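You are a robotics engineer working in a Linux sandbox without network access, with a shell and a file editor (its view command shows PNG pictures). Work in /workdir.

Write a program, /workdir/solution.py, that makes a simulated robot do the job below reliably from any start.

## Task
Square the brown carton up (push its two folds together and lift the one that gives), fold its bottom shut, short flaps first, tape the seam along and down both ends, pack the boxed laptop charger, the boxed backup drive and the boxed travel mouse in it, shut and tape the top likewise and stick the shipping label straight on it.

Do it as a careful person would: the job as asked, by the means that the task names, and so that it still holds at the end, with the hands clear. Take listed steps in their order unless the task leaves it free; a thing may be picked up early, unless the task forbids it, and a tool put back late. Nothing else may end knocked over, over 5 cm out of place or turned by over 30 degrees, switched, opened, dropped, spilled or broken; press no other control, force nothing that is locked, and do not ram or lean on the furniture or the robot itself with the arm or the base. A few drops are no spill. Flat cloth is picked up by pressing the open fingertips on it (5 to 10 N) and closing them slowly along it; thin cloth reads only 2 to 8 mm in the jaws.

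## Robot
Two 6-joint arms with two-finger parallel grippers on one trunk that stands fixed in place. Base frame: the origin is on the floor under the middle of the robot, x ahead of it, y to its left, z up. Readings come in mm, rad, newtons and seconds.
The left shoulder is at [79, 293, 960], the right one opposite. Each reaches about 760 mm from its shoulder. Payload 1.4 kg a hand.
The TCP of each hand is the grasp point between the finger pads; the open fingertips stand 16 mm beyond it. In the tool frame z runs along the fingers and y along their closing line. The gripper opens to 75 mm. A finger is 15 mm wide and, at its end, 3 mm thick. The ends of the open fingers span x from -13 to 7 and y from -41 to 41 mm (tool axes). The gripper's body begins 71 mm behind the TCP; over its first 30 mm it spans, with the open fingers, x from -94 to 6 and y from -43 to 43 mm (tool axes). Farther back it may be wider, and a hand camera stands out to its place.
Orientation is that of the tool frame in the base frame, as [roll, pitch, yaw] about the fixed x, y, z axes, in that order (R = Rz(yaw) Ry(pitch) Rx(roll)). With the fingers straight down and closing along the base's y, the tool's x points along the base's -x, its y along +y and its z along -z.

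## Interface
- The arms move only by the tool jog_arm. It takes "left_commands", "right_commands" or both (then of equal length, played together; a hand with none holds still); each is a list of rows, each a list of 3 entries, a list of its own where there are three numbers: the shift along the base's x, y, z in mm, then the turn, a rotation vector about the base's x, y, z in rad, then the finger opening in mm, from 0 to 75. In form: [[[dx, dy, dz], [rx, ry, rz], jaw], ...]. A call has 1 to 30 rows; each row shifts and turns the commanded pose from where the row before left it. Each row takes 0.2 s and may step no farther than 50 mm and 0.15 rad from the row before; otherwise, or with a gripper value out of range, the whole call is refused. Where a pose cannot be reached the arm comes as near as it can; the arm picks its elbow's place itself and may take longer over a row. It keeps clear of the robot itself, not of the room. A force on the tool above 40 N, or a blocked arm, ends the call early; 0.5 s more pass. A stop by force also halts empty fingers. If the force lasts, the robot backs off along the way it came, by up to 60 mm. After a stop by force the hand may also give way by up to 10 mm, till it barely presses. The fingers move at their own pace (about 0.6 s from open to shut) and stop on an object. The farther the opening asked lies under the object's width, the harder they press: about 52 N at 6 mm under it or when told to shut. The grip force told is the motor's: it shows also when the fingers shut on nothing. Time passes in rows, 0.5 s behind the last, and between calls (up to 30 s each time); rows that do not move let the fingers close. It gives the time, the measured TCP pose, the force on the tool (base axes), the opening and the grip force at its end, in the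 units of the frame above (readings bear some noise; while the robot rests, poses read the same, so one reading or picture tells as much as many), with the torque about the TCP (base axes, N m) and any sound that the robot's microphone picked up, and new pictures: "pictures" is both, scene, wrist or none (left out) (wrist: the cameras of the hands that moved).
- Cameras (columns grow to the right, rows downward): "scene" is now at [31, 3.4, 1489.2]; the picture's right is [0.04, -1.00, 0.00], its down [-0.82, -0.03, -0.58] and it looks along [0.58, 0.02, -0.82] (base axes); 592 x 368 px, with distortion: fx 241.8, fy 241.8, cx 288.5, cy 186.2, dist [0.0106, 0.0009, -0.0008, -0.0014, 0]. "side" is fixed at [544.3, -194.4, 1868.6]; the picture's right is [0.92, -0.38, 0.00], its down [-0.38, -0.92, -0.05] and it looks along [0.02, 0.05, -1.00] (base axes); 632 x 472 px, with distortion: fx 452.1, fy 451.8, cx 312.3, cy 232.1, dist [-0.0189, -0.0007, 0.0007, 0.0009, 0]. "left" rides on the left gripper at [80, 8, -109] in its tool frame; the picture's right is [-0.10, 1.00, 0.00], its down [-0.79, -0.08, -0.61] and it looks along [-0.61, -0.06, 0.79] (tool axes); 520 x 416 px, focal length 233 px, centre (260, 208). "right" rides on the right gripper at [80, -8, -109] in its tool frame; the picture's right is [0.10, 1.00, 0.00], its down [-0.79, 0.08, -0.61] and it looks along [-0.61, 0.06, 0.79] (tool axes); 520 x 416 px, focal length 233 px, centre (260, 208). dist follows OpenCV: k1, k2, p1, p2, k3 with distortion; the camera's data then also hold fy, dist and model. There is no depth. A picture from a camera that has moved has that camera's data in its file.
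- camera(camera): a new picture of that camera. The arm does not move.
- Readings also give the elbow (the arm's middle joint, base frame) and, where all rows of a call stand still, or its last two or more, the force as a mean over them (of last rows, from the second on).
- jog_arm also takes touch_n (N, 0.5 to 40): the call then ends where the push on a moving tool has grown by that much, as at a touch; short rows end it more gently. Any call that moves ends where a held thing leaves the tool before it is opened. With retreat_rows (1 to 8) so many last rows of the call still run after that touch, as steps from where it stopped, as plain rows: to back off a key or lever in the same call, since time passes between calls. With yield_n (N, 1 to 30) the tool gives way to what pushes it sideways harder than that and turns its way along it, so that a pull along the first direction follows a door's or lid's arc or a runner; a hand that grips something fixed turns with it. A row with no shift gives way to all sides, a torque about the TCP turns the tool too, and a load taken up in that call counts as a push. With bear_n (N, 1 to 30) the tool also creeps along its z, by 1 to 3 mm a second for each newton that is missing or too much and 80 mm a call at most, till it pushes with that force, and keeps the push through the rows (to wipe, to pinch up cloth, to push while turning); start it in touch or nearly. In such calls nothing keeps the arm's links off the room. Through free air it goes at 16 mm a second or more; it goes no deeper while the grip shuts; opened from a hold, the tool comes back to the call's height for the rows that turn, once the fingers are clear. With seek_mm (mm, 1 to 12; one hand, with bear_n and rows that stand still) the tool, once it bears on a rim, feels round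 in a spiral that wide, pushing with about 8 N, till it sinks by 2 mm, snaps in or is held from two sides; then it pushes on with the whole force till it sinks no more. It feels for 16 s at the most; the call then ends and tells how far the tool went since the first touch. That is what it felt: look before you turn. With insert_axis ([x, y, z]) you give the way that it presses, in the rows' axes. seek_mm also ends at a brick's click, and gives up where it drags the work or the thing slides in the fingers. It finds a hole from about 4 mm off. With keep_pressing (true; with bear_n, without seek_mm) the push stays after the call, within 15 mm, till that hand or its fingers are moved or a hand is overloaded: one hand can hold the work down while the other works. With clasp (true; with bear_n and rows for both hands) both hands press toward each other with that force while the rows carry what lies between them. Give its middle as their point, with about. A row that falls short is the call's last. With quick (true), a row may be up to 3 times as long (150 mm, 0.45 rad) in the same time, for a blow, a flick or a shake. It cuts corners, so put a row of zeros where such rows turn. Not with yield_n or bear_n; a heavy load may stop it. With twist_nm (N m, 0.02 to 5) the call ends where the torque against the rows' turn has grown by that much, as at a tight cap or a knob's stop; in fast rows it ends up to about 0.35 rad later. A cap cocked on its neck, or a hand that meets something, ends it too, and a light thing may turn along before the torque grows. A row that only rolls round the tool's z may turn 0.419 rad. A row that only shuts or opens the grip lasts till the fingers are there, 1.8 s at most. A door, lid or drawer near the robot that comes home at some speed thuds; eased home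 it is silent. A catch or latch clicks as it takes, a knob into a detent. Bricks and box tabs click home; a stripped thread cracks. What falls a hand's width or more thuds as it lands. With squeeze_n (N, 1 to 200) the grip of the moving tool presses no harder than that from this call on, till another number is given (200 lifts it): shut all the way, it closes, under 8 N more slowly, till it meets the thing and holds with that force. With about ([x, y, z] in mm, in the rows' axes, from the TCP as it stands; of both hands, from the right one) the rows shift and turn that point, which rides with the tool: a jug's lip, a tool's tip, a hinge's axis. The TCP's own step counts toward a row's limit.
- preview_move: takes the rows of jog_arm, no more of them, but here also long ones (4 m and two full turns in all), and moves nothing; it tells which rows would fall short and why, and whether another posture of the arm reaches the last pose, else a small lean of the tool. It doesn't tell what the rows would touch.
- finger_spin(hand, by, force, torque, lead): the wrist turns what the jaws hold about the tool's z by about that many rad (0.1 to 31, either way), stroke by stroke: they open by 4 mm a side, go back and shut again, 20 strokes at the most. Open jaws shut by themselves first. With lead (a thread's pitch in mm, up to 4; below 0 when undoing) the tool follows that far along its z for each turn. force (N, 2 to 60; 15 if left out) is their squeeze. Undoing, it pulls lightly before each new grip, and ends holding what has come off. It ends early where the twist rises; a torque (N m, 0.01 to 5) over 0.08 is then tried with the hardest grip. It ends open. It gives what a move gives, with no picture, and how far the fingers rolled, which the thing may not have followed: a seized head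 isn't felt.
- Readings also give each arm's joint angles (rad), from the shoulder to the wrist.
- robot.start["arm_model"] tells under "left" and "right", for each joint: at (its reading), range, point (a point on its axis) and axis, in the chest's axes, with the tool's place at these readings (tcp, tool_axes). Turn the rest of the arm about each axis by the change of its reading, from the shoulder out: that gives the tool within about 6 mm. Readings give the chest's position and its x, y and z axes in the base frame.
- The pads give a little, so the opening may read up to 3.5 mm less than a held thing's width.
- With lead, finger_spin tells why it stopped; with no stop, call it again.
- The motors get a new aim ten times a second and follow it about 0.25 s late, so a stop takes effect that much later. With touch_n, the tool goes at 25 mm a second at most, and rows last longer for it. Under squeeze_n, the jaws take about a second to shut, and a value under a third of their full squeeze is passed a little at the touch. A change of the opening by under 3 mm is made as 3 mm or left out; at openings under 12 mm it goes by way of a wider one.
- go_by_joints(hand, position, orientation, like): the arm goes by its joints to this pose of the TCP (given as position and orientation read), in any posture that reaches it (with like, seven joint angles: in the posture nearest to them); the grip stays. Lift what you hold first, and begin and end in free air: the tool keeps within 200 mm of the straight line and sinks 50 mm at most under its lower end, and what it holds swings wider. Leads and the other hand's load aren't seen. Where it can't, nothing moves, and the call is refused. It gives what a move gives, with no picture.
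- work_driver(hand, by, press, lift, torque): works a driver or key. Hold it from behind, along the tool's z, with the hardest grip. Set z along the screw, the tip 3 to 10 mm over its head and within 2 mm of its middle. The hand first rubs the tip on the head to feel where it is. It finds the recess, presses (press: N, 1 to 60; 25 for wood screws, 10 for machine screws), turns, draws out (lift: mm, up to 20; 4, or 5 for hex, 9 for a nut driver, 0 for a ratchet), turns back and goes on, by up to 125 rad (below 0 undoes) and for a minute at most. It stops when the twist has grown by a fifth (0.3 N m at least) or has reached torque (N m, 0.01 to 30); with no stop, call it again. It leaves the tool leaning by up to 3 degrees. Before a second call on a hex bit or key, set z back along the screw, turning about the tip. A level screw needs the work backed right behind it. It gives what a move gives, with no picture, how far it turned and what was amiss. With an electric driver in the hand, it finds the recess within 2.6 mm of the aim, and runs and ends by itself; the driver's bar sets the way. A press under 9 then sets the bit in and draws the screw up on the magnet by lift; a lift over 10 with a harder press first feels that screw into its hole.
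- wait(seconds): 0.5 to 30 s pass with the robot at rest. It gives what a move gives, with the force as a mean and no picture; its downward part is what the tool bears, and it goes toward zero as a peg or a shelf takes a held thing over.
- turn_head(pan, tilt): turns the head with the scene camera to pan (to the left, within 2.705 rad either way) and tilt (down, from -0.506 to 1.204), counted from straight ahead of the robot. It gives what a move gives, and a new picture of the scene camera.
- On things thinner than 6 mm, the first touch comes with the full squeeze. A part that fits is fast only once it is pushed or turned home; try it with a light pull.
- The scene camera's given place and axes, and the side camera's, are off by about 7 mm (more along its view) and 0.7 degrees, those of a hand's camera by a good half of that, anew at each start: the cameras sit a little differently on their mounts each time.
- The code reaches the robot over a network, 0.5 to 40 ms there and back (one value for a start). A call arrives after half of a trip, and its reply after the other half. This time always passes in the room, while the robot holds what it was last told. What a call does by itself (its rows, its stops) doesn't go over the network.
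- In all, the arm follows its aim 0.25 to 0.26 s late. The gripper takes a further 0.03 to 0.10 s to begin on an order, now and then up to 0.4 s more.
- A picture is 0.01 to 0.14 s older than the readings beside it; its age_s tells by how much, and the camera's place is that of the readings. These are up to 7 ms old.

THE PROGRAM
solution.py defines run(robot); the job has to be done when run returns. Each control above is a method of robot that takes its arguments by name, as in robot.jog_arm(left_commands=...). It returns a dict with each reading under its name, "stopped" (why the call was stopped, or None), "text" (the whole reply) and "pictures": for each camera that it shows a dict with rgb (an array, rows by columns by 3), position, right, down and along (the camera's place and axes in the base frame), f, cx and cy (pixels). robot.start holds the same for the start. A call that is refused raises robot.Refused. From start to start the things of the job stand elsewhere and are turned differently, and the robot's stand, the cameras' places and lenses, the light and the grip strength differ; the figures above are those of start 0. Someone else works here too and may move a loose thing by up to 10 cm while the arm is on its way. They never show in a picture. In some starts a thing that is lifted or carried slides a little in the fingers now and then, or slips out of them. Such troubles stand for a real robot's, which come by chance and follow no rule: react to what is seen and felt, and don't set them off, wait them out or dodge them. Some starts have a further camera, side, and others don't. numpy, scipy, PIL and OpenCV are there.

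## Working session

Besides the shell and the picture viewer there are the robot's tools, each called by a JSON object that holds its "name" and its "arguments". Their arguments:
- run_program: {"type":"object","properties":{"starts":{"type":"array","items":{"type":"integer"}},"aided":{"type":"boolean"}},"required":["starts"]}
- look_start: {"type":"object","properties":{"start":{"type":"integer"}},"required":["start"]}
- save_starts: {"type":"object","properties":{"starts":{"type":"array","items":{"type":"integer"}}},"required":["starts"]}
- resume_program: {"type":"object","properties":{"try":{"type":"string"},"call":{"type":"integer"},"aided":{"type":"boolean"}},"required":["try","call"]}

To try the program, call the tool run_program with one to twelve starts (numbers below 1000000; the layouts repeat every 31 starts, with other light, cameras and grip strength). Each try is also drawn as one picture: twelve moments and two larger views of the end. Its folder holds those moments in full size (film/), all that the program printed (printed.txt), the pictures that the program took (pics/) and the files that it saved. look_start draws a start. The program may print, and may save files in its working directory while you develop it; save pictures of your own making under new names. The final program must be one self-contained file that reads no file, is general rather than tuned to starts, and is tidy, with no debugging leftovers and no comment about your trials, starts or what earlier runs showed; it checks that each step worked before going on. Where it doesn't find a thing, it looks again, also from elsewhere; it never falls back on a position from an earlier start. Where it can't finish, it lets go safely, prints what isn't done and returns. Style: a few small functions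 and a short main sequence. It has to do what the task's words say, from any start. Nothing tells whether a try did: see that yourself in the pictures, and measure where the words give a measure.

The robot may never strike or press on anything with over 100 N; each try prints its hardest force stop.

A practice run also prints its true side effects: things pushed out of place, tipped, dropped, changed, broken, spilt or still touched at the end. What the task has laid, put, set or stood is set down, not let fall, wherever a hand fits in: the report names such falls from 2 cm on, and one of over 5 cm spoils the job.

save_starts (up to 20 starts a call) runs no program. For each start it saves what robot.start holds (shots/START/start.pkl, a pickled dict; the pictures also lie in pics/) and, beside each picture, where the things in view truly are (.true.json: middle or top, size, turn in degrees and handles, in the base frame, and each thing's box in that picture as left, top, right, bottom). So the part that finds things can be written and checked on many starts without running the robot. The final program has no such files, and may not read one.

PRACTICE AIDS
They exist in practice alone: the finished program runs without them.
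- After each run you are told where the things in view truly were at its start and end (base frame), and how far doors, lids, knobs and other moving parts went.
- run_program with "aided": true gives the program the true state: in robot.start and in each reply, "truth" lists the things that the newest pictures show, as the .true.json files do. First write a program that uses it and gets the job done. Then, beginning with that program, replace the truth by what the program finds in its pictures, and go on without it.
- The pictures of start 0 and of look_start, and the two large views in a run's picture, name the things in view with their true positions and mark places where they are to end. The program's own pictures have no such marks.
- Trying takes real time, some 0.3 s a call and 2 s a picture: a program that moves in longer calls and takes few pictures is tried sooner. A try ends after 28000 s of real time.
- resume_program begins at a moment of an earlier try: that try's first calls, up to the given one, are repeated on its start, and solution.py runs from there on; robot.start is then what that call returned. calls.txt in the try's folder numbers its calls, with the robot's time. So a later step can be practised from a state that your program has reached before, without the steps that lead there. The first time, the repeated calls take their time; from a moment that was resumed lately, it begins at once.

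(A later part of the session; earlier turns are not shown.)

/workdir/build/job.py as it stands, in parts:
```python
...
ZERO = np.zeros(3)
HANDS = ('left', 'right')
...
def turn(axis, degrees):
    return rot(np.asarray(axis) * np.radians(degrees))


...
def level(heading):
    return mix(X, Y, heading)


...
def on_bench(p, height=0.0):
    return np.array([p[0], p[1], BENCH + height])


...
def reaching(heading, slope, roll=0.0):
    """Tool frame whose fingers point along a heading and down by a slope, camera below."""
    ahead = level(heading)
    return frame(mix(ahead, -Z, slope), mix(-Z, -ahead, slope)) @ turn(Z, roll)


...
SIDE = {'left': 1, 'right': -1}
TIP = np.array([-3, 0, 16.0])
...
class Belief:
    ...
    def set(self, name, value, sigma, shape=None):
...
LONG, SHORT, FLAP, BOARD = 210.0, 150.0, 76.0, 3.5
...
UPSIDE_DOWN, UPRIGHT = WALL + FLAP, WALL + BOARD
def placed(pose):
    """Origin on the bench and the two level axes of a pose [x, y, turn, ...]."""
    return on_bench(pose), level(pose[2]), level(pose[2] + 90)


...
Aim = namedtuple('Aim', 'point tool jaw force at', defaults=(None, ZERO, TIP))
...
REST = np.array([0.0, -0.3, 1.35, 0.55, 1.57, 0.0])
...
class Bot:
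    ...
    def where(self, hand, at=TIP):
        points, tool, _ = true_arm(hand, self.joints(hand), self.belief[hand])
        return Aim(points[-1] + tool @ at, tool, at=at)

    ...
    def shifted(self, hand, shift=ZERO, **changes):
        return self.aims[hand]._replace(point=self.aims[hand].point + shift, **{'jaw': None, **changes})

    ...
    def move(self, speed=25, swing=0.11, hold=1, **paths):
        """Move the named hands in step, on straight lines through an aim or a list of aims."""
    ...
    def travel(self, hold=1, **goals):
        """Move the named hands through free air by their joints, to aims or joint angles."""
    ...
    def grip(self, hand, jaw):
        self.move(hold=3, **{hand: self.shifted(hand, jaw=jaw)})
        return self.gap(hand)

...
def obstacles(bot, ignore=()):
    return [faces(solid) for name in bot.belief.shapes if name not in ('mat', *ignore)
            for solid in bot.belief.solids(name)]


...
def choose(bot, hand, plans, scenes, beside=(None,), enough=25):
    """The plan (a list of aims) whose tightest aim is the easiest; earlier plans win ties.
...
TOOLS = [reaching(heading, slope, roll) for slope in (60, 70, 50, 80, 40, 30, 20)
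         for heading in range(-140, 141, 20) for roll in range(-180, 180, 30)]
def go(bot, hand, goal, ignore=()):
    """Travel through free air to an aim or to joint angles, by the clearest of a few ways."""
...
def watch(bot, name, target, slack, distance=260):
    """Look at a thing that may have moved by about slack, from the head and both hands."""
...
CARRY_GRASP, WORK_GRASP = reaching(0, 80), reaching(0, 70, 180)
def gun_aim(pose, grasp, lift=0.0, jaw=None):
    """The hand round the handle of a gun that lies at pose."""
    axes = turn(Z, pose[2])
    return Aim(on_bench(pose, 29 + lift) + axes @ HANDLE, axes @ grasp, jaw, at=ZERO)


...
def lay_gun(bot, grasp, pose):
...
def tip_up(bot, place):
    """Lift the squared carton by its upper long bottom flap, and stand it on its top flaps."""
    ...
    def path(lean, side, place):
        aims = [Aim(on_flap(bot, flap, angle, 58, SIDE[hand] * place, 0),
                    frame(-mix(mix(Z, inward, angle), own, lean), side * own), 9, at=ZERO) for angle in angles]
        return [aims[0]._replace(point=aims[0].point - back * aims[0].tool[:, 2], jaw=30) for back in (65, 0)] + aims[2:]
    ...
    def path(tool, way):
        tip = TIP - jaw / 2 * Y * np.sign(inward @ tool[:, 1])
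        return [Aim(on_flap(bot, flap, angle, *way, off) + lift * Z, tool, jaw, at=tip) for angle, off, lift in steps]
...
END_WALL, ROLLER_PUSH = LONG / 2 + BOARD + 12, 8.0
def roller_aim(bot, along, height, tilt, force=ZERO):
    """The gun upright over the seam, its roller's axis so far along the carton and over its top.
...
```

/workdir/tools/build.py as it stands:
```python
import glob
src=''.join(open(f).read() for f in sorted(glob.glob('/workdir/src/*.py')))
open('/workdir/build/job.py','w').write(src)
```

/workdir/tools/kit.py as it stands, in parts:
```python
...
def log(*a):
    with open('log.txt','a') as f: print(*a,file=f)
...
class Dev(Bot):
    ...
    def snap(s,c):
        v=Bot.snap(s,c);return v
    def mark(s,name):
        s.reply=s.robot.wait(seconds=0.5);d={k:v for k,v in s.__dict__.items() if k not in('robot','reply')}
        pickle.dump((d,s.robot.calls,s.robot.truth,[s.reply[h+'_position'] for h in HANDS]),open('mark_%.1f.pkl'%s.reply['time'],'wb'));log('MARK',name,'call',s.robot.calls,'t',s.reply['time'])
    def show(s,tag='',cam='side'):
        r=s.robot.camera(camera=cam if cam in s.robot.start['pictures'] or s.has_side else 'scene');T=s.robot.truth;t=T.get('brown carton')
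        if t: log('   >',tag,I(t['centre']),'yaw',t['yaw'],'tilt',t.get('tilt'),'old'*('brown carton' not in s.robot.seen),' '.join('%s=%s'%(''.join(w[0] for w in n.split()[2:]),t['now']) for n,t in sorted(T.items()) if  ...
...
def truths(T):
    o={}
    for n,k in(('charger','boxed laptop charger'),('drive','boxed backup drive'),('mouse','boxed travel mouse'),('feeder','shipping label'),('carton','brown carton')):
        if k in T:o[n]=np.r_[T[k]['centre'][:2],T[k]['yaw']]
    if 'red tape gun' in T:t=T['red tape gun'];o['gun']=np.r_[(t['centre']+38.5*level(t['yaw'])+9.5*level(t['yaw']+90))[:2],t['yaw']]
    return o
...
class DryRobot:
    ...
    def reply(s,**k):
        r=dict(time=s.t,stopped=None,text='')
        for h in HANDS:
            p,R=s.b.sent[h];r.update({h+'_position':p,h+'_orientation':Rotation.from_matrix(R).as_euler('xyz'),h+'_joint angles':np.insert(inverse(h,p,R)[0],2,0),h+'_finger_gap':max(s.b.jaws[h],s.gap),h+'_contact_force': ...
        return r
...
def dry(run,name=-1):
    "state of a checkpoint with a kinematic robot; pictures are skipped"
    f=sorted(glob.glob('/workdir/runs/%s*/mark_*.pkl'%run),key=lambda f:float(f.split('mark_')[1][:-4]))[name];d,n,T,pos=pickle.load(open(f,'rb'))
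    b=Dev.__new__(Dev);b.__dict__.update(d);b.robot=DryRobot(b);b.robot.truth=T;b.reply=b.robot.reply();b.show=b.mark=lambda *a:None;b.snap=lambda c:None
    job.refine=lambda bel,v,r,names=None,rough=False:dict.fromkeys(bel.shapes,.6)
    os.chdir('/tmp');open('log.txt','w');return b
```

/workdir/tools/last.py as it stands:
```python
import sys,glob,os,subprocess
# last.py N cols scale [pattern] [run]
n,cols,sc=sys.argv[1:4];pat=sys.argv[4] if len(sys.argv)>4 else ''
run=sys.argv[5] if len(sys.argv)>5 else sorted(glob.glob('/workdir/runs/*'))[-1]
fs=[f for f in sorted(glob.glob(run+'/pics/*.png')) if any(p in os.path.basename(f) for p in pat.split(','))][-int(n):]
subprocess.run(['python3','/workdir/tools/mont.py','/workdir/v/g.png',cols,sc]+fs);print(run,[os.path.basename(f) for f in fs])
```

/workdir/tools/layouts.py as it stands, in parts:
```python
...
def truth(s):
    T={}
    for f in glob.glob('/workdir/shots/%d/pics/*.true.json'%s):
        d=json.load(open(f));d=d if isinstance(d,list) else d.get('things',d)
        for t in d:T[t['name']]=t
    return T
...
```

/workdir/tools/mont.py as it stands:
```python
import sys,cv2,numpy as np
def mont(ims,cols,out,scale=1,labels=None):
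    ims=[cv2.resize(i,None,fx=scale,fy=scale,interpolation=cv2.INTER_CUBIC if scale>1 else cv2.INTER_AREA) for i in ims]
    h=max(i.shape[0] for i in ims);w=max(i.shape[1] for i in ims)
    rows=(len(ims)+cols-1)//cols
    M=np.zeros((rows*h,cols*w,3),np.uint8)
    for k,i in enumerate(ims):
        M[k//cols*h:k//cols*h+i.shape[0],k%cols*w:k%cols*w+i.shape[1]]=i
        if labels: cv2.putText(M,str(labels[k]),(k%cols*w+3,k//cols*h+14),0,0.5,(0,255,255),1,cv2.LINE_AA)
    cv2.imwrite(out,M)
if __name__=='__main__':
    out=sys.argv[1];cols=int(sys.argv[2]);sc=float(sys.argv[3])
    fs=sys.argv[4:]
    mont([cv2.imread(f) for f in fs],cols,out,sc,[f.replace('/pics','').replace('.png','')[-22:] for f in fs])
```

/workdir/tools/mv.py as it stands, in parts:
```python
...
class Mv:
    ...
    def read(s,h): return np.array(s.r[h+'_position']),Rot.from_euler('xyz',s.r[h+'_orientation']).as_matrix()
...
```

```bash
cd /workdir
cat > src/68_turn.py <<'E'


# ---------------------------------------------------------------- turning the carton over

AXLE, CLASP = 114.0, 12.0


def roll_over(bot, place):
    """Clasp the carton by its ends and give it two quarter turns: the left hand drives, the right is a pivot."""
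    pose, solids = bot.belief['carton'], bot.belief.solids('carton')
    along, axle, around = level(pose[2]), on_bench(pose, AXLE), obstacles(bot, ['carton'])
    reach = (LONG / 2 + BOARD) * along
    heights = AXLE, SHORT / 2 + BOARD, UPSIDE_DOWN + BOARD - AXLE

    def stages(k):
        return [(on_bench(pose if k == 0 and angle < 60 else place, height), 90 * k + angle) for angle, height
                in ((0, heights[k]), (0, 150), (30, 155), (60, 155), (90, 150), (90, heights[k + 1]))]

    def scene(middle, angle):
        spin = turn(along, angle)
        return around + [(normals @ spin.T, offsets - normals @ axle + normals @ spin.T @ middle)
                         for normals, offsets in map(faces, solids)]

    def drive(k, lean, roll):
        tool = reaching(pose[2] + 180, 0, roll) @ turn(Y, lean)
        tip = TIP + 10 * np.sign(along @ tool[:, 0]) * -X
        return [Aim(middle + reach, turn(along, angle - 90 * k) @ tool, 60, at=tip) for middle, angle in stages(k)]

    def pivot(tool):
        tip = TIP + 10 * np.sign(along @ tool[:, 0]) * X
        return [Aim(middle - reach, tool, 0, at=tip) for k in (0, 1) for middle, _ in stages(k)]
    scenes = [[scene(*stage) for stage in stages(k)] for k in (0, 1)]
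    rights = choose(bot, 'right', (pivot(tool) for tool in sorted(TOOLS, key=lambda tool: -along @ tool[:, 2])
                                   if along @ tool[:, 2] > 0.4), scenes[0] + scenes[1], enough=15)
    go(bot, 'right', rights[0]._replace(point=rights[0].point - 30 * along))
    for k in (0, 1):
        lefts = choose(bot, 'left', (drive(k, lean, roll) for lean in (15, 25, 35, 45) for roll in range(0, 100, 10)),
                       scenes[k], enough=20)
        paths = {'left': lefts, 'right': rights[6 * k:6 * k + 6]}

        def both(step, off=0, push=0):
            return {hand: aims[step]._replace(point=aims[step].point + off * SIDE[hand] * along,
                                              force=-push * SIDE[hand] * along) for hand, aims in paths.items()}
        if k == 0:
            go(bot, 'left', both(0, 30)['left'])
        bot.move(12, **both(0, 20))
        bot.move(5, **both(0))
        bot.move(**both(0, 0, CLASP))
        for step in range(1, 6):
            bot.move(12, **both(step, 0, CLASP))
            bot.show()
        bot.move(**both(5))
        bot.move(10, **both(5, 20))
    bot.move(15, **{hand: bot.shifted(hand, 25 * SIDE[hand] * along + 60 * Z) for hand in HANDS})
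    bot.belief.set('carton', [*place, pose[2], 0, 0, 0, 0, 0], [1] * 8, partial(box_shape, UPRIGHT))
E
python3 tools/build.py; cat > /tmp/d.py <<'E'
import sys;sys.path.insert(0,'/workdir/tools')
from kit import *
for c in((430,-168,111),(440,-140,130)):
    b=dry('054');b.loads['right']=0,ZERO;b.travel(left=REST,right=REST)
    b.belief.set('carton',[*c,0,90,90,90,90],[1]*8,partial(box_shape,UPSIDE_DOWN))
    try: roll_over(b,c[:2])
    except Trouble as e: print(e)
    print(''.join(l for l in open('log.txt') if '#' in l or '!!' in l))
E
python3 /tmp/d.py
```

```text
   # ease right 15 (80, 20, 30)
   # ease left 20 (-59, 11, 41)
   # ease left 20 (-56, 33, 24)
roll_over:1246 51 r [ 498 -316  850] e [13 -5 -7] [-2 -4  0] F [0 0 0] g2 !!-2

   # ease right 15 (80, 20, 30)
   # ease left 20 (-37, 21, 32)
   # ease left 20 (-37, 33, 24)
```

```bash
cd /workdir; cat > solution.py <<'E'
import sys; sys.path.insert(0,'/workdir/tools')
from kit import *
@guard
def run(b):
    W=END_WALL
    b.move(15,right=[roller_aim(b,W+60,0,-45),roller_aim(b,W+90,70,-30)])
    b.travel(right=roller_aim(b,-190,80,5))
    P=np.array([425,-590,32.]);b.travel(right=gun_aim(P,WORK_GRASP,120));lay_gun(b,WORK_GRASP,P)
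    log(watch(b,'carton',on_bench(b.belief['carton'],130),[10,10,5,1,0,0,0,0])[1],b.belief['carton']);b.show();b.mark('taped')
    roll_over(b,b.belief['carton'][:2]);b.show()
    log(watch(b,'carton',on_bench(b.belief['carton'],100),[10,10,5,2,4,4,4,4])[1],b.belief['carton']);b.show();b.mark('turned')
E
```

```text
(no output)
```

{"name": "resume_program", "arguments": {"try": "054_start1", "call": 256, "aided": true}}

```text
start 1: the program ran to its end; ended at 589 s after 51 calls; force stops 1, the hardest at 45 N; side effects: carton is still touched; carton front bottom is still touched; picture: runs/055_start1/film.png
truly, at the start (base frame, mm): brown carton middle [450.0, -115.0, 742.0], turned -90.0 degrees; boxed laptop charger middle [350.0, 186.0, 757.0], turned 62.0 degrees; brown carton inside top [410.0, -115.0, 818.0], turned -90.0 degrees; boxed backup drive middle [489.0, 132.0, 752.0], turned -122.0 degrees; boxed travel mouse middle [402.0, 323.0, 758.0], turned 32.0 degrees; shipping label middle [614.0, 120.0, 815.0], turned -90.0 degrees; brown carton left bottom flap middle [370.0, -85.0, 748.0], turned to 0.0 degrees (shut 90.0, open 0.0); brown carton front bottom flap middle [366.0, -115.0, 742.0], turned to 0.0 degrees (shut 90.0, open 0.0); brown carton left wall middle [450.0, -85.0, 748.0], turned to 2.0 degrees (shut 90.0, open 0.0); brown carton back bottom flap middle [366.0, -265.0, 751.0], turned to 0.0 degrees (shut 90.0, open 0.0); brown carton back wall middle [450.0, -265.0, 751.0], turned to 178.0 degrees (shut 90.0, open 0.0); brown carton left top flap middle [530.0, -85.0, 748.0], turned to 0.0 degrees (shut 90.0, open 0.0); brown carton front top flap middle [534.0, -115.0, 742.0], turned to 0.0 degrees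 (shut 90.0, open 0.0); brown carton back top flap middle [534.0, -265.0, 751.0], turned to 0.0 degrees (shut 90.0, open 0.0); label feeder middle [640.0, 120.0, 777.0], turned -90.0 degrees
truly, at the end (base frame, mm): brown carton middle [390.0, -152.0, 896.0], turned -67.0 degrees; boxed laptop charger middle [350.0, 186.0, 757.0], turned 62.0 degrees; brown carton inside top [426.0, -137.0, 819.0], turned -67.0 degrees; boxed backup drive middle [489.0, 132.0, 752.0], turned -122.0 degrees; boxed travel mouse middle [402.0, 323.0, 758.0], turned 32.0 degrees; shipping label middle [614.0, 120.0, 815.0], turned -90.0 degrees; brown carton left bottom flap middle [403.0, -76.0, 820.0], turned to 89.9 degrees (shut 90.0, open 0.0); brown carton left wall middle [349.0, -57.0, 819.0], turned to 87.5 degrees (shut 90.0, open 0.0); brown carton right wall middle [433.0, -254.0, 819.0], turned to 87.5 degrees (shut 90.0, open 0.0); brown carton front bottom flap middle [432.0, -135.0, 857.0], turned to 90.2 degrees (shut 90.0, open 0.0); brown carton right top flap middle [359.0, -285.0, 820.0], turned to 0.1 degrees (shut 90.0, open 0.0); brown carton back bottom flap middle [434.0, -141.0, 780.0], turned to 90.2 degrees (shut 90.0, open 0.0); brown carton left top flap middle [276.0, -89.0, 819.0], turned to 0.2 degrees (shut 90.0, open 0.0); brown carton front top flap middle [313.0, -185.0, 896.0], turned to 0.4 degrees (shut 90.0, open 0.0); brown carton back wall middle [392.0, -159.0, 742.0], turned to 92.6 degrees (shut 90.0, open 0.0); brown carton back top flap middle [315.0, -192.0, 743.0], turned to 1.0 degrees (shut 90.0, open 0.0)
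truly, parts that move: brown carton left bottom flap turns from 90 (shut) to 0 (open) degrees: 0 at the start, 0 to 90 on the way, 89.9 at the end; brown carton front bottom flap turns from 90 (shut) to 0 (open) degrees: 0 at the start, 0 to 90.3 on the way, 90.2 at the end; brown carton left wall turns from 90 (shut) to 0 (open) degrees: 2 at the start, 2 to 87.8 on the way, 87.5 at the end; brown carton back bottom flap turns from 90 (shut) to 0 (open) degrees: 0 at the start, 0 to 90.3 on the way, 90.2 at the end; brown carton back wall turns from 90 (shut) to 0 (open) degrees: 178 at the start, 92.2 to 178 on the way, 92.6 at the end; brown carton left top flap turns from 90 (shut) to 0 (open) degrees: 0 at the start, 0 to 0.2 on the way, 0.2 at the end; brown carton front top flap turns from 90 (shut) to 0 (open) degrees: 0 at the start, -5.1 to 0.5 on the way, 0.4 at the end; brown carton back top flap turns from 90 (shut) to 0 (open) degrees: 0 at the start, 0 to 7 on the way, 1 at the end
```

```bash
cd /workdir; tools/lg 100 160 | grep -v '^go:'; python3 tools/last.py 12 6 0.5 side
```

```text
 ~ heard: snap
run:6 504 r [359 44 978] e [-1 -2 -1] [-1 -1 0] F [0 -1 -5] g22 
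run:7 510 r [490 -330 983] e [-6 0 -6] [0 1 -1] F [1 -1 -2] g22 
run:8 518 r [348 -667 892] e [-1 2 3] [-1 -1 1] F [-1 3 -4] g22 
lay_gun:893 520 r [347 -666 818] e [-2 3 4] [0 -1 1] F [0 0 -4] g22 
lay_gun:894 522 r [347 -668 774] e [-2 0 4] [0 -1 1] F [-1 0 -3] g22 
lay_gun:896 523 r [345 -667 769] e [-4 1 0] [0 0 0] F [-1 -1 3] g22 
lay_gun:897 524 r [345 -667 769] e [-4 1 0] [0 0 0] F [0 0 1] g60 
lay_gun:899 526 r [346 -666 848] e [-4 2 -6] [0 0 0] F [1 0 -1] g60 
 # ease left 25 (-61, 55, 0)
 # ease right 25 (32, 55, 0)
watch:855 544 l [363 -31 1090] e [0 -2 1] [0 -1 1] F [-1 0 -1] g74 
watch:855 544 r [309 -227 1087] e [-2 -1 -1] [0 -1 0] F [0 0 0] g75 
0.6450809464508095 [428.5 -157.4 110.1 -2.7 82.1 82.8 90. 90.1]
 > [352 -178 861] yaw -71 tilt 90 bbf=90.3 fbf=90.3 lbf=90 lw=87.8 rbf=90 
MARK taped call 276 t 545.1
 # ease right 15 (80, 20, 60)
 # ease left 20 (-60, 11, 41)
roll_over:1238 559 l [382 -40 858] e [-2 -3 4] [-1 0 0] F [0 1 1] g60 
roll_over:1238 559 r [465 -279 849] e [-8 -1 -5] [0 1 0] F [2 -2 0] g0 
roll_over:1239 561 l [390 -58 859] e [-1 -3 5] [-1 -1 0] F [0 2 1] g60 
roll_over:1239 561 r [459 -262 847] e [-7 -3 -7] [0 0 0] F [2 -2 -1] g0 
roll_over:1240 562 l [390 -59 858] e [-1 -4 4] [-1 -1 0] F [-6 12 3] g60 
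roll_over:1240 562 r [459 -259 848] e [-6 1 -6] [0 0 0] F [6 -12 0] g0 
roll_over:1242 564 l [394 -58 891] e [2 -2 1] [0 0 0] F [-2 9 -1] g60 
roll_over:1242 564 r [459 -257 884] e [-6 2 -6] [0 0 0] F [3 -10 -1] g0 
 > [361 -176 895] yaw -68 tilt 90 bbf=90.3 fbf=90.3 lbf=90 lw=87.8 rbf=90 
roll_over:1242 565 l [394 -55 892] e [3 0 -3] [1 -1 1] F [-4 9 -2] g60 
roll_over:1242 565 r [461 -256 892] e [-5 4 -3] [0 0 0] F [4 -10 -1] g0 
 > [373 -172 931] yaw -68 tilt 119 bbf=90.3 fbf=90.3 lbf=90 lw=87.8 rbf=90 
roll_over:1242 567 l [393 -57 894] e [2 -1 -1] [1 -1 1] F [-6 13 0] g60 
roll_over:1242 567 r [461 -257 892] e [-5 3 -3] [0 0 0] F [4 -11 0] g0 
 > [398 -165 954] yaw -68 tilt 149 bbf=90.3 fbf=90.3 lbf=90 lw=87.8 rbf=90 
roll_over:1242 569 l [390 -57 886] e [-1 -1 -4] [1 0 1] F [-6 12 1] g60 
roll_over:1242 569 r [460 -256 890] e [-6 3 0] [0 0 0] F [4 -11 0] g0 
 > [428 -153 956] yaw -70 tilt 177 bbf=90.3 fbf=90.3 lbf=90 lw=87.8 rbf=90 
roll_over:1242 571 l [389 -57 819] e [-2 -2 1] [0 1 0] F [-7 12 3] g60 
roll_over:1242 571 r [460 -256 822] e [-6 4 4] [1 1 0] F [3 -12 3] g0 
 > [429 -147 895] yaw -67 tilt 180 bbf=90.3 fbf=90.3 lbf=90 lw=87.8 rbf=90 
roll_over:1244 572 l [389 -57 818] e [-2 -1 -1] [0 1 0] F [1 -1 -1] g60 
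roll_over:1244 572 r [465 -258 820] e [-1 1 1] [1 -1 0] F [-2 2 1] g0 
roll_over:1245 573 l [385 -37 814] e [0 0 -4] [0 1 1] F [0 -1 -2] g60 
roll_over:1245 573 r [469 -275 819] e [-3 3 1] [1 -1 0] F [-2 1 2] g0 
 # ease left 15 (-56, 33, 24)
roll_over:1238 576 l [383 -39 817] e [-1 -2 -1] [-1 1 0] F [1 0 0] g60 
roll_over:1238 576 r [469 -275 820] e [-4 3 2] [1 -1 0] F [-2 2 1] g0 
roll_over:1239 578 l [392 -58 822] e [1 -2 3] [-1 -1 0] F [-1 2 1] g60 
roll_over:1239 578 r [460 -258 815] e [-6 2 -4] [0 0 0] F [0 -1 -2] g0 
roll_over:1240 579 l [393 -58 820] e [1 -3 2] [0 0 0] F [-5 11 -1] g60 
roll_over:1240 579 r [460 -257 816] e [-5 2 -3] [0 0 0] F [3 -10 0] g0 
roll_over:1242 581 l [393 -61 891] e [2 -5 1] [-1 0 0] F [-4 11 -2] g60 
roll_over:1242 581 r [461 -256 885] e [-5 4 -5] [0 0 0] F [5 -10 -1] g0 
 > [429 -151 896] yaw -68 tilt 179 bbf=90.3 fbf=90.3 lbf=89.9 lw=87.8 rbf=89.9 
roll_over:1242 583 l [406 -60 907] e [15 -5 12] [-1 -5 1] F [-6 11 2] g60 
roll_over:1242 583 r [461 -257 891] e [-5 3 -4] [1 0 0] F [3 -11 -1] g0 
 > [423 -154 897] yaw -71 tilt 177 bbf=90.2 fbf=90.2 lbf=89.9 lw=87.8 rbf=89.9 
roll_over:1242 585 l [410 -68 908] e [19 -13 13] [-2 -8 0] F [-2 0 0] g60 
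roll_over:1242 585 r [451 -244 906] e [-14 16 11] [4 5 0] F [2 -1 1] g0 
 > [399 -154 895] yaw -75 tilt 180 bbf=90.2 fbf=90.2 lbf=89.9 lw=87.7 rbf=89.9 
roll_over:1242 587 l [407 -64 887] e [16 -9 -3] [2 -6 3] F [-1 0 0] g60 
roll_over:1242 587 r [449 -243 905] e [-17 16 15] [4 6 0] F [-1 0 1] g0 
 > [387 -157 895] yaw -70 tilt 180 bbf=90.2 fbf=90.2 lbf=89.9 lw=87.7 rbf=89.9 
 TROUBLE stopped in row 9 (left hand): the force on the tool passed its limit at 45 N (the readings are from [array([399, -66, 868]), array([465, -234, 901]
FAILED Trouble('stopped in row 9 (left hand): the force on the tool passed its limit at 45 N (the readings are from after the stop); the commanded pose is no [(
 > [390 -152 896] yaw -67 tilt 180 bbf=90.2 fbf=90.2 lbf=89.9 lw=87.5 rbf=89.9 
/workdir/runs/055_start1 ['320_side.png', '329_side.png', '332_side.png', '334_side.png', '336_side.png', '338_side.png', '345_side.png', '347_side.png', '349_side.png', '351_side.png', '353_side.png']
```

View /workdir/v/g.png

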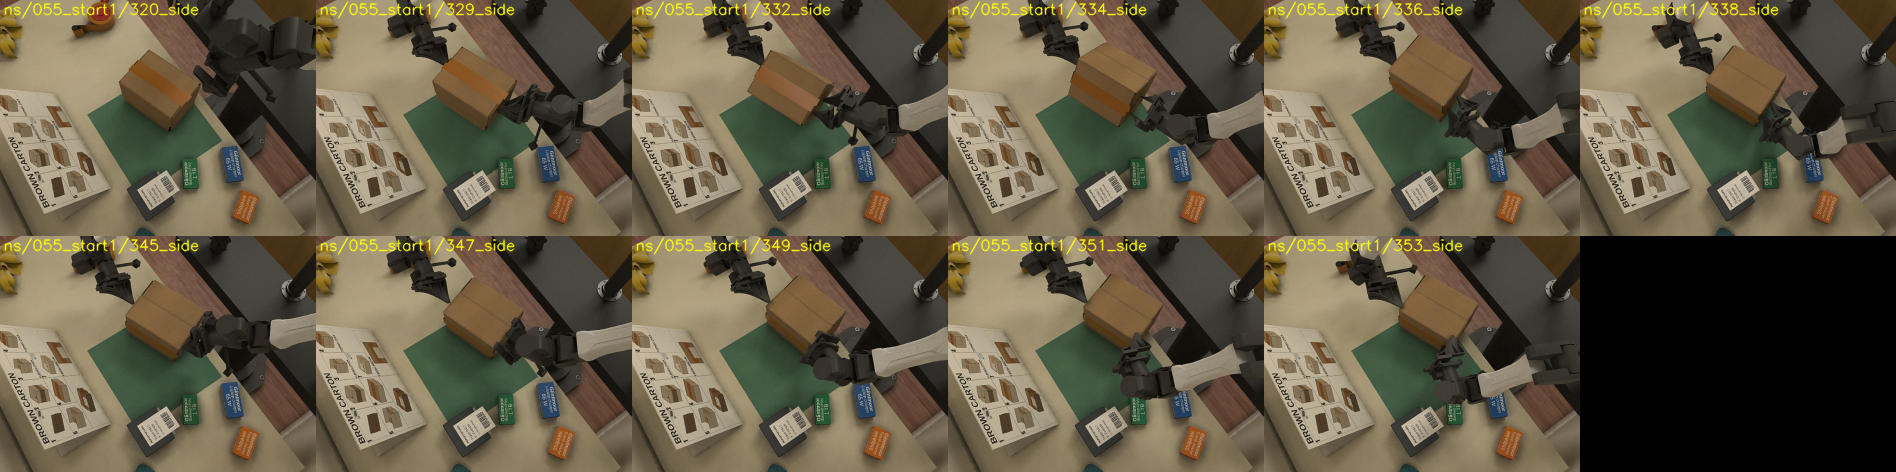

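```bash
cd /workdir; ls runs/055_start1/film; python3 - <<'E'
import cv2,numpy as np,json
r='runs/055_start1/'
ims=[cv2.resize(cv2.imread(r+'pics/'+f)[30:290,170:480],None,fx=2,fy=2,interpolation=cv2.INTER_CUBIC) for f in('336_side.png','338_side.png','345_side.png')]
cv2.imwrite('v/g.png',np.hstack(ims))
E
tail -32 runs/055_start1/calls.txt | cut -c1-150 | head -24
```

```text
00_478s.png
01_478s.png
02_504s.png
03_504s.png
04_534s.png
05_534s.png
06_535s.png
07_535s.png
08_565s.png
09_565s.png
10_589s.png
11_589s.png
276 545.1 s wait
277 550.3 s jog_arm
278 553.5 s jog_arm
279 558.3 s jog_arm
280 559.2 s jog_arm
281 560.7 s jog_arm
282 562.1 s jog_arm
283 563.5 s jog_arm
284 563.5 s camera
285 565.3 s jog_arm
286 565.3 s camera
287 567.0 s jog_arm
288 567.1 s camera
289 568.8 s jog_arm
290 568.8 s camera
291 570.8 s jog_arm
292 570.8 s camera
293 572.2 s jog_arm
294 573.3 s jog_arm
295 576.5 s jog_arm
296 578.0 s jog_arm
297 579.4 s jog_arm
298 581.4 s jog_arm
299 581.4 s camera
```

View /workdir/v/g.png

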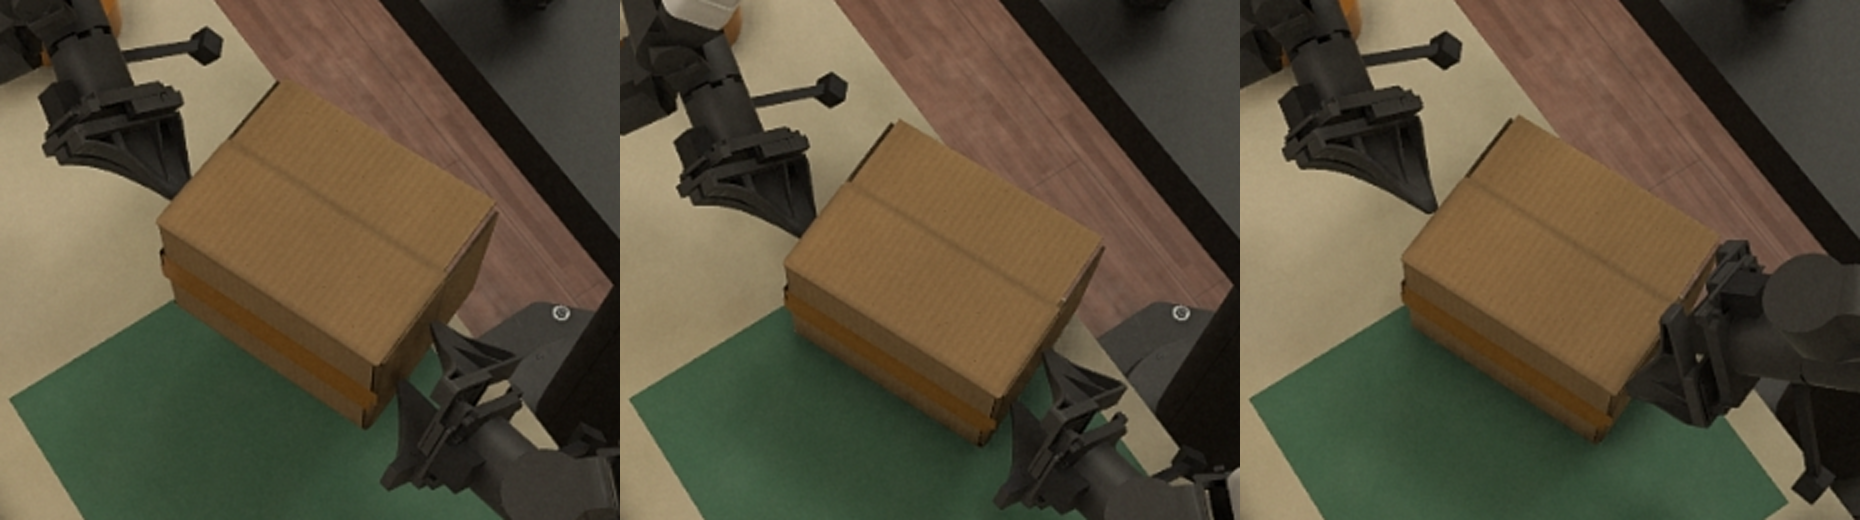

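```bash
cd /workdir; cat > solution.py <<'E'
import sys; sys.path.insert(0,'/workdir/tools')
from kit import *
@guard
def run(b):
    pose=b.belief['carton'];m=level(pose[2]);ax=on_bench(pose,114)
    tr=reaching(80,20,60);ar=Aim(ax-108.5*m,tr,0,at=TIP+10*np.sign(m@tr[:,0])*X)
    go(b,'right',ar._replace(point=ar.point-30*m));first=True
    for lean,roll,F in((15,40,12),(15,40,12),(35,20,12),(35,20,12),(25,30,12),(15,40,6),(15,40,3)):
        tl=reaching(pose[2]+180,0,roll)@turn(Y,lean);al=Aim(ax+108.5*m,tl,60,at=TIP-10*np.sign(m@tl[:,0])*X)
        def both(up,off,push):return dict(left=al._replace(point=al.point+up*Z+off*m,force=-push*m),right=ar._replace(point=ar.point+up*Z-off*m,force=push*m))
        if first:go(b,'left',both(0,30,0)['left']);first=False
        b.move(12,**both(0,15,0));b.move(5,**both(0,0,0));b.move(**both(0,0,F));b.move(12,**both(22,0,F));b.show('%d %d %d'%(lean,roll,F))
        b.move(12,**both(0,0,F));b.move(**both(0,0,0));b.move(**both(0,15,0))
E
```

```text
(no output)
```

{"name": "resume_program", "arguments": {"try": "055_start1", "call": 276, "aided": true}}

```text
start 1: the program ran to its end; ended at 617 s after 59 calls; force stops 0; side effects: none; picture: runs/056_start1/film.png
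truly, at the start (base frame, mm): brown carton middle [450.0, -115.0, 742.0], turned -90.0 degrees; boxed laptop charger middle [350.0, 186.0, 757.0], turned 62.0 degrees; brown carton inside top [410.0, -115.0, 818.0], turned -90.0 degrees; boxed backup drive middle [489.0, 132.0, 752.0], turned -122.0 degrees; boxed travel mouse middle [402.0, 323.0, 758.0], turned 32.0 degrees; shipping label middle [614.0, 120.0, 815.0], turned -90.0 degrees; brown carton left bottom flap middle [370.0, -85.0, 748.0], turned to 0.0 degrees (shut 90.0, open 0.0); brown carton front bottom flap middle [366.0, -115.0, 742.0], turned to 0.0 degrees (shut 90.0, open 0.0); brown carton left wall middle [450.0, -85.0, 748.0], turned to 2.0 degrees (shut 90.0, open 0.0); brown carton back bottom flap middle [366.0, -265.0, 751.0], turned to 0.0 degrees (shut 90.0, open 0.0); brown carton back wall middle [450.0, -265.0, 751.0], turned to 178.0 degrees (shut 90.0, open 0.0); brown carton left top flap middle [530.0, -85.0, 748.0], turned to 0.0 degrees (shut 90.0, open 0.0); brown carton front top flap middle [534.0, -115.0, 742.0], turned to 0.0 degrees (shut 90.0, open 0.0); brown carton back top flap middle [534.0, -265.0, 751.0], turned to 0.0 degrees (shut 90.0, open 0.0); label feeder middle [640.0, 120.0, 777.0], turned -90.0 degrees
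truly, at the end (base frame, mm): brown carton middle [376.0, -172.0, 861.0], turned -68.0 degrees; boxed laptop charger middle [350.0, 186.0, 757.0], turned 62.0 degrees; brown carton inside top [447.0, -143.0, 901.0], turned -68.0 degrees; boxed backup drive middle [489.0, 132.0, 752.0], turned -122.0 degrees; boxed travel mouse middle [402.0, 323.0, 758.0], turned 32.0 degrees; shipping label middle [614.0, 120.0, 815.0], turned -90.0 degrees; brown carton left wall middle [408.0, -47.0, 861.0], turned to 87.7 degrees (shut 90.0, open 0.0); brown carton right wall middle [488.0, -245.0, 861.0], turned to 87.7 degrees (shut 90.0, open 0.0); brown carton left top flap middle [408.0, -47.0, 782.0], turned to 0.2 degrees (shut 90.0, open 0.0); brown carton right bottom flap middle [475.0, -209.0, 903.0], turned to 89.9 degrees (shut 90.0, open 0.0); brown carton right top flap middle [488.0, -245.0, 782.0], turned to 0.1 degrees (shut 90.0, open 0.0); brown carton left bottom flap middle [421.0, -83.0, 903.0], turned to 89.9 degrees (shut 90.0, open 0.0); brown carton front bottom flap middle [411.0, -158.0, 907.0], turned to 90.2 degrees (shut 90.0, open 0.0); brown carton back bottom flap middle [485.0, -134.0, 907.0], turned to 90.2 degrees (shut 90.0, open 0.0); brown carton front top flap middle [376.0, -172.0, 778.0], turned to -0.2 degrees (shut 90.0, open 0.0); brown carton back wall middle [520.0, -120.0, 861.0], turned to 92.3 degrees (shut 90.0, open 0.0)
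truly, parts that move: brown carton left bottom flap turns from 90 (shut) to 0 (open) degrees: 0 at the start, 0 to 90 on the way, 89.9 at the end; brown carton front bottom flap turns from 90 (shut) to 0 (open) degrees: 0 at the start, 0 to 90.3 on the way, 90.2 at the end; brown carton left wall turns from 90 (shut) to 0 (open) degrees: 2 at the start, 2 to 87.8 on the way, 87.7 at the end; brown carton back bottom flap turns from 90 (shut) to 0 (open) degrees: 0 at the start, 0 to 90.3 on the way, 90.2 at the end; brown carton back wall turns from 90 (shut) to 0 (open) degrees: 178 at the start, 92.2 to 178 on the way, 92.3 at the end; brown carton left top flap turns from 90 (shut) to 0 (open) degrees: 0 at the start, 0 to 0.2 on the way, 0.2 at the end; brown carton front top flap turns from 90 (shut) to 0 (open) degrees: 0 at the start, -0.2 to 0.5 on the way, -0.2 at the end; brown carton back top flap turns from 90 (shut) to 0 (open) degrees: 0 at the start, 0 to 1.7 on the way, 1.1 at the end
```

```bash
cd /workdir; tools/lg 200 160 | grep  '>\|~\|TROU'
```

```text
 > 15 40 12 [360 -176 881] yaw -68 tilt 90 bbf=90.3 fbf=90.3 lbf=90 lw=87.8 rbf=90 
 > 15 40 12 [363 -175 879] yaw -69 tilt 90 bbf=90.3 fbf=90.3 lbf=90 lw=87.8 rbf=90 
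 > 35 20 12 [365 -174 864] yaw -69 tilt 90 bbf=90.3 fbf=90.3 lbf=89.9 lw=87.8 rbf=90 
 > 35 20 12 [367 -174 863] yaw -68 tilt 90 bbf=90.2 fbf=90.2 lbf=89.9 lw=87.8 rbf=89.9 
 > 25 30 12 [372 -173 864] yaw -69 tilt 90 bbf=90.2 fbf=90.2 lbf=89.9 lw=87.7 rbf=89.9 
 > 15 40 6 [374 -173 873] yaw -68 tilt 91 bbf=90.2 fbf=90.2 lbf=89.9 lw=87.7 rbf=89.9 
 > 15 40 3 [378 -172 869] yaw -67 tilt 91 bbf=90.2 fbf=90.2 lbf=89.9 lw=87.7 rbf=89.9 
```

```bash
cd /workdir; python3 - <<'E'
s=open('solution.py').read()
s=s.replace("((15,40,12),(15,40,12),(35,20,12),(35,20,12),(25,30,12),(15,40,6),(15,40,3))","((35,20,12),(15,40,12),(15,20,12),(35,40,12),(5,40,12),(20,40,12),(35,20,25))")
s=s.replace("b.show('%d %d %d'%(lean,roll,F))","b.show('%d %d %d'%(lean,roll,F));T=b.robot.truth;log('  >',[T['brown carton %s wall'%n]['centre'] for n in('left','right')],[I(b.where(h).point) for h in HANDS],b.gap('left'))")
open('solution.py','w').write(s)
E
```

```text
(no output)
```

{"name": "resume_program", "arguments": {"try": "055_start1", "call": 276, "aided": true}}

```text
start 1: the program ran to its end; ended at 620 s after 59 calls; force stops 0; side effects: none; picture: runs/057_start1/film.png
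truly, at the start (base frame, mm): brown carton middle [450.0, -115.0, 742.0], turned -90.0 degrees; boxed laptop charger middle [350.0, 186.0, 757.0], turned 62.0 degrees; brown carton inside top [410.0, -115.0, 818.0], turned -90.0 degrees; boxed backup drive middle [489.0, 132.0, 752.0], turned -122.0 degrees; boxed travel mouse middle [402.0, 323.0, 758.0], turned 32.0 degrees; shipping label middle [614.0, 120.0, 815.0], turned -90.0 degrees; brown carton left bottom flap middle [370.0, -85.0, 748.0], turned to 0.0 degrees (shut 90.0, open 0.0); brown carton front bottom flap middle [366.0, -115.0, 742.0], turned to 0.0 degrees (shut 90.0, open 0.0); brown carton left wall middle [450.0, -85.0, 748.0], turned to 2.0 degrees (shut 90.0, open 0.0); brown carton back bottom flap middle [366.0, -265.0, 751.0], turned to 0.0 degrees (shut 90.0, open 0.0); brown carton back wall middle [450.0, -265.0, 751.0], turned to 178.0 degrees (shut 90.0, open 0.0); brown carton left top flap middle [530.0, -85.0, 748.0], turned to 0.0 degrees (shut 90.0, open 0.0); brown carton front top flap middle [534.0, -115.0, 742.0], turned to 0.0 degrees (shut 90.0, open 0.0); brown carton back top flap middle [534.0, -265.0, 751.0], turned to 0.0 degrees (shut 90.0, open 0.0); label feeder middle [640.0, 120.0, 777.0], turned -90.0 degrees
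truly, at the end (base frame, mm): brown carton middle [381.0, -167.0, 861.0], turned -68.0 degrees; boxed laptop charger middle [350.0, 186.0, 757.0], turned 62.0 degrees; brown carton inside top [452.0, -138.0, 901.0], turned -68.0 degrees; boxed backup drive middle [489.0, 132.0, 752.0], turned -122.0 degrees; boxed travel mouse middle [402.0, 323.0, 758.0], turned 32.0 degrees; shipping label middle [614.0, 120.0, 815.0], turned -90.0 degrees; brown carton left wall middle [413.0, -41.0, 861.0], turned to 87.7 degrees (shut 90.0, open 0.0); brown carton right wall middle [494.0, -239.0, 861.0], turned to 87.7 degrees (shut 90.0, open 0.0); brown carton left top flap middle [413.0, -41.0, 782.0], turned to 0.2 degrees (shut 90.0, open 0.0); brown carton right bottom flap middle [481.0, -203.0, 903.0], turned to 89.9 degrees (shut 90.0, open 0.0); brown carton left bottom flap middle [426.0, -77.0, 903.0], turned to 89.9 degrees (shut 90.0, open 0.0); brown carton right top flap middle [494.0, -239.0, 782.0], turned to 0.1 degrees (shut 90.0, open 0.0); brown carton front bottom flap middle [416.0, -152.0, 907.0], turned to 90.2 degrees (shut 90.0, open 0.0); brown carton back bottom flap middle [490.0, -128.0, 907.0], turned to 90.2 degrees (shut 90.0, open 0.0); brown carton front top flap middle [381.0, -167.0, 778.0], turned to -0.3 degrees (shut 90.0, open 0.0); brown carton back wall middle [525.0, -114.0, 861.0], turned to 92.3 degrees (shut 90.0, open 0.0)
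truly, parts that move: brown carton left bottom flap turns from 90 (shut) to 0 (open) degrees: 0 at the start, 0 to 90 on the way, 89.9 at the end; brown carton front bottom flap turns from 90 (shut) to 0 (open) degrees: 0 at the start, 0 to 90.3 on the way, 90.2 at the end; brown carton left wall turns from 90 (shut) to 0 (open) degrees: 2 at the start, 2 to 87.8 on the way, 87.7 at the end; brown carton back bottom flap turns from 90 (shut) to 0 (open) degrees: 0 at the start, 0 to 90.3 on the way, 90.2 at the end; brown carton back wall turns from 90 (shut) to 0 (open) degrees: 178 at the start, 92.2 to 178 on the way, 92.3 at the end; brown carton left top flap turns from 90 (shut) to 0 (open) degrees: 0 at the start, 0 to 0.2 on the way, 0.2 at the end; brown carton front top flap turns from 90 (shut) to 0 (open) degrees: 0 at the start, -0.6 to 0.5 on the way, -0.3 at the end; brown carton back top flap turns from 90 (shut) to 0 (open) degrees: 0 at the start, 0 to 2.1 on the way, 1.1 at the end
```

```bash
cd /workdir; tools/lg 200 160 | grep  '>\|~\|TROU' | sed 's/array//g; s/bbf.*//'
```

```text
 > 35 20 12 [359 -177 872] yaw -69 tilt 93 
 > [[392, -52, 865], [470, -251, 870]] [([392, -54, 869]), ([469, -256, 874])] 59.6
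 > 15 40 12 [359 -176 879] yaw -69 tilt 90 
 > [[393, -52, 876], [471, -251, 881]] [([398, -53, 867]), ([468, -256, 874])] 59.6
 > 15 20 12 [360 -176 880] yaw -68 tilt 91 
 > [[394, -51, 878], [472, -250, 880]] [([393, -54, 865]), ([469, -257, 876])] 59.6
 > 35 40 12 [368 -174 863] yaw -68 tilt 90 
 > [[401, -49, 861], [480, -247, 865]] [([393, -53, 870]), ([471, -257, 878])] 59.6
 > 5 40 12 [370 -171 888] yaw -70 tilt 89 
 > [[406, -47, 886], [480, -247, 892]] [([398, -54, 861]), ([470, -257, 879])] 59.6
 > 20 40 12 [376 -171 881] yaw -68 tilt 90 
 > [[409, -46, 879], [488, -244, 882]] [([396, -53, 866]), ([470, -257, 879])] 59.6
 > 35 20 25 [379 -167 882] yaw -69 tilt 97 
 > [[414, -43, 869], [490, -242, 877]] [([390, -52, 863]), ([467, -255, 876])] 59.6
```

```bash
cd /workdir
cat > solution.py <<'E'
import sys; sys.path.insert(0,'/workdir/tools')
from kit import *
@guard
def run(b):
    T=truths(b.robot.truth);log(T['feeder'],b.belief['feeder'])
    f=T['feeder'];o,u,v=placed(f);h=f[2]+90
    go(b,'right',REST)
    t=reaching(10,40);go(b,'right',Aim(np.array([640,-290,960.]),reaching(15,25),75));b.snap('right');go(b,'right',REST)
    end=o-57*v+75*Z
    for s,d,r in((45,110,0),(25,70,0)):
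        t=reaching(h,s,r);go(b,'left',Aim(end-t@[-10,0,d],t,75));b.snap('left')
    t=reaching(h,20,90);go(b,'left',Aim(end-t@[0,0,60],t,30,at=ZERO));b.snap('left');b.mark('at label')
    b.move(8,left=Aim(end-t@[0,0,2],t,30,at=ZERO));b.snap('left');log(b.grip('left',0));b.snap('left')
    b.move(5,left=b.shifted('left',-20*v+6*Z));b.snap('left');b.show()
    b.move(8,left=b.shifted('left',-60*v+40*Z));b.snap('left');b.show();b.snap('scene');log(b.robot.truth['shipping label'],b.reply['text'][:80]);b.mark('label held')
E
```

```text
(no output)
```

{"name": "resume_program", "arguments": {"try": "055_start1", "call": 276, "aided": true}}

```text
start 1: the program ran to its end; ended at 577 s after 24 calls; force stops 0; side effects: ct label is still touched; picture: runs/058_start1/film.png
truly, at the start (base frame, mm): brown carton middle [450.0, -115.0, 742.0], turned -90.0 degrees; boxed laptop charger middle [350.0, 186.0, 757.0], turned 62.0 degrees; brown carton inside top [410.0, -115.0, 818.0], turned -90.0 degrees; boxed backup drive middle [489.0, 132.0, 752.0], turned -122.0 degrees; boxed travel mouse middle [402.0, 323.0, 758.0], turned 32.0 degrees; shipping label middle [614.0, 120.0, 815.0], turned -90.0 degrees; brown carton left bottom flap middle [370.0, -85.0, 748.0], turned to 0.0 degrees (shut 90.0, open 0.0); brown carton front bottom flap middle [366.0, -115.0, 742.0], turned to 0.0 degrees (shut 90.0, open 0.0); brown carton left wall middle [450.0, -85.0, 748.0], turned to 2.0 degrees (shut 90.0, open 0.0); brown carton back bottom flap middle [366.0, -265.0, 751.0], turned to 0.0 degrees (shut 90.0, open 0.0); brown carton back wall middle [450.0, -265.0, 751.0], turned to 178.0 degrees (shut 90.0, open 0.0); brown carton left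 top flap middle [530.0, -85.0, 748.0], turned to 0.0 degrees (shut 90.0, open 0.0); brown carton front top flap middle [534.0, -115.0, 742.0], turned to 0.0 degrees (shut 90.0, open 0.0); brown carton back top flap middle [534.0, -265.0, 751.0], turned to 0.0 degrees (shut 90.0, open 0.0); label feeder middle [640.0, 120.0, 777.0], turned -90.0 degrees
truly, at the end (base frame, mm): brown carton middle [352.0, -178.0, 861.0], turned -71.0 degrees; boxed laptop charger middle [350.0, 186.0, 757.0], turned 62.0 degrees; brown carton inside top [425.0, -152.0, 901.0], turned -71.0 degrees; boxed backup drive middle [489.0, 132.0, 752.0], turned -122.0 degrees; boxed travel mouse middle [402.0, 323.0, 758.0], turned 32.0 degrees; shipping label middle [533.0, 118.0, 837.0], turned -91.0 degrees; label feeder middle [640.0, 120.0, 777.0], turned -90.0 degrees; brown carton left wall middle [390.0, -54.0, 861.0], turned to 87.8 degrees (shut 90.0, open 0.0); brown carton left top flap middle [391.0, -54.0, 782.0], turned to 0.2 degrees (shut 90.0, open 0.0); brown carton left bottom flap middle [402.0, -90.0, 903.0], turned to 90.0 degrees (shut 90.0, open 0.0); brown carton back wall middle [499.0, -132.0, 861.0], turned to 92.2 degrees (shut 90.0, open 0.0); brown carton back top flap middle [499.0, -132.0, 778.0], turned to 0.8 degrees (shut 90.0, open 0.0); brown carton back bottom flap middle [463.0, -145.0, 907.0], turned to 90.3 degrees (shut 90.0, open 0.0); brown carton front bottom flap middle [388.0, -165.0, 907.0], turned to 90.3 degrees (shut 90.0, open 0.0); brown carton front top flap middle [353.0, -178.0, 778.0], turned to 0.5 degrees (shut 90.0, open 0.0); brown carton right bottom flap middle [450.0, -219.0, 903.0], turned to 90.0 degrees (shut 90.0, open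 0.0)
truly, parts that move: brown carton left bottom flap turns from 90 (shut) to 0 (open) degrees: 0 at the start, 0 to 90 on the way, 90 at the end; brown carton front bottom flap turns from 90 (shut) to 0 (open) degrees: 0 at the start, 0 to 90.3 on the way, 90.3 at the end; brown carton left wall turns from 90 (shut) to 0 (open) degrees: 2 at the start, 2 to 87.8 on the way, 87.8 at the end; brown carton back bottom flap turns from 90 (shut) to 0 (open) degrees: 0 at the start, 0 to 90.3 on the way, 90.3 at the end; brown carton back wall turns from 90 (shut) to 0 (open) degrees: 178 at the start, 92.2 to 178 on the way, 92.2 at the end; brown carton left top flap turns from 90 (shut) to 0 (open) degrees: 0 at the start, 0 to 0.2 on the way, 0.2 at the end; brown carton front top flap turns from 90 (shut) to 0 (open) degrees: 0 at the start, 0 to 0.5 on the way, 0.5 at the end; brown carton back top flap turns from 90 (shut) to 0 (open) degrees: 0 at the start, 0 to 0.8 on the way, 0.8 at the end
```

```bash
cd /workdir; tools/lg 200 260 | grep -v '^go'; python3 tools/last.py 11 4 0.85
```

```text
[614. 120. -90.] [614.5 119.8 -89.3]
MARK at label call 288 t 567.4
run:13 570 l [555 118 820] e [0 -2 4] [-1 -1 1] F [-2 0 1] g30 
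run:13 571 l [557 118 827] e [2 -2 12] [0 -2 1] F [-3 0 3] g0 
0.2
run:14 573 l [537 118 822] e [1 -2 0] [0 -1 0] F [0 0 0] g0 
 > [352 -178 861] yaw -71 tilt 90 bbf=90.3 fbf=90.3 lbf=90 lw=87.8 
run:15 576 l [476 115 860] e [1 -5 -2] [0 0 -1] F [0 -1 -1] g0 
 > [352 -178 861] yaw -71 tilt 90 bbf=90.3 fbf=90.3 lbf=90 lw=87.8 rbf=90 
{'name': 'shipping label', 'centre': [533, 118, 837], 'size': [76, 114, 0], 'yaw': -91, 'tilt': 25, 'foot_top_z': [815, 859]} time: 575.9
left_position: [488.1, 119.8, 850.8]
left_orientation: [1.969, -0.06
MARK label held call 300 t 577.0
/workdir/runs/058_start1 ['326_right.png', '329_left.png', '331_left.png', '334_left.png', '337_left.png', '339_left.png', '342_left.png', '343_side.png', '345_left.png', '346_side.png', '347_scene.png']
```

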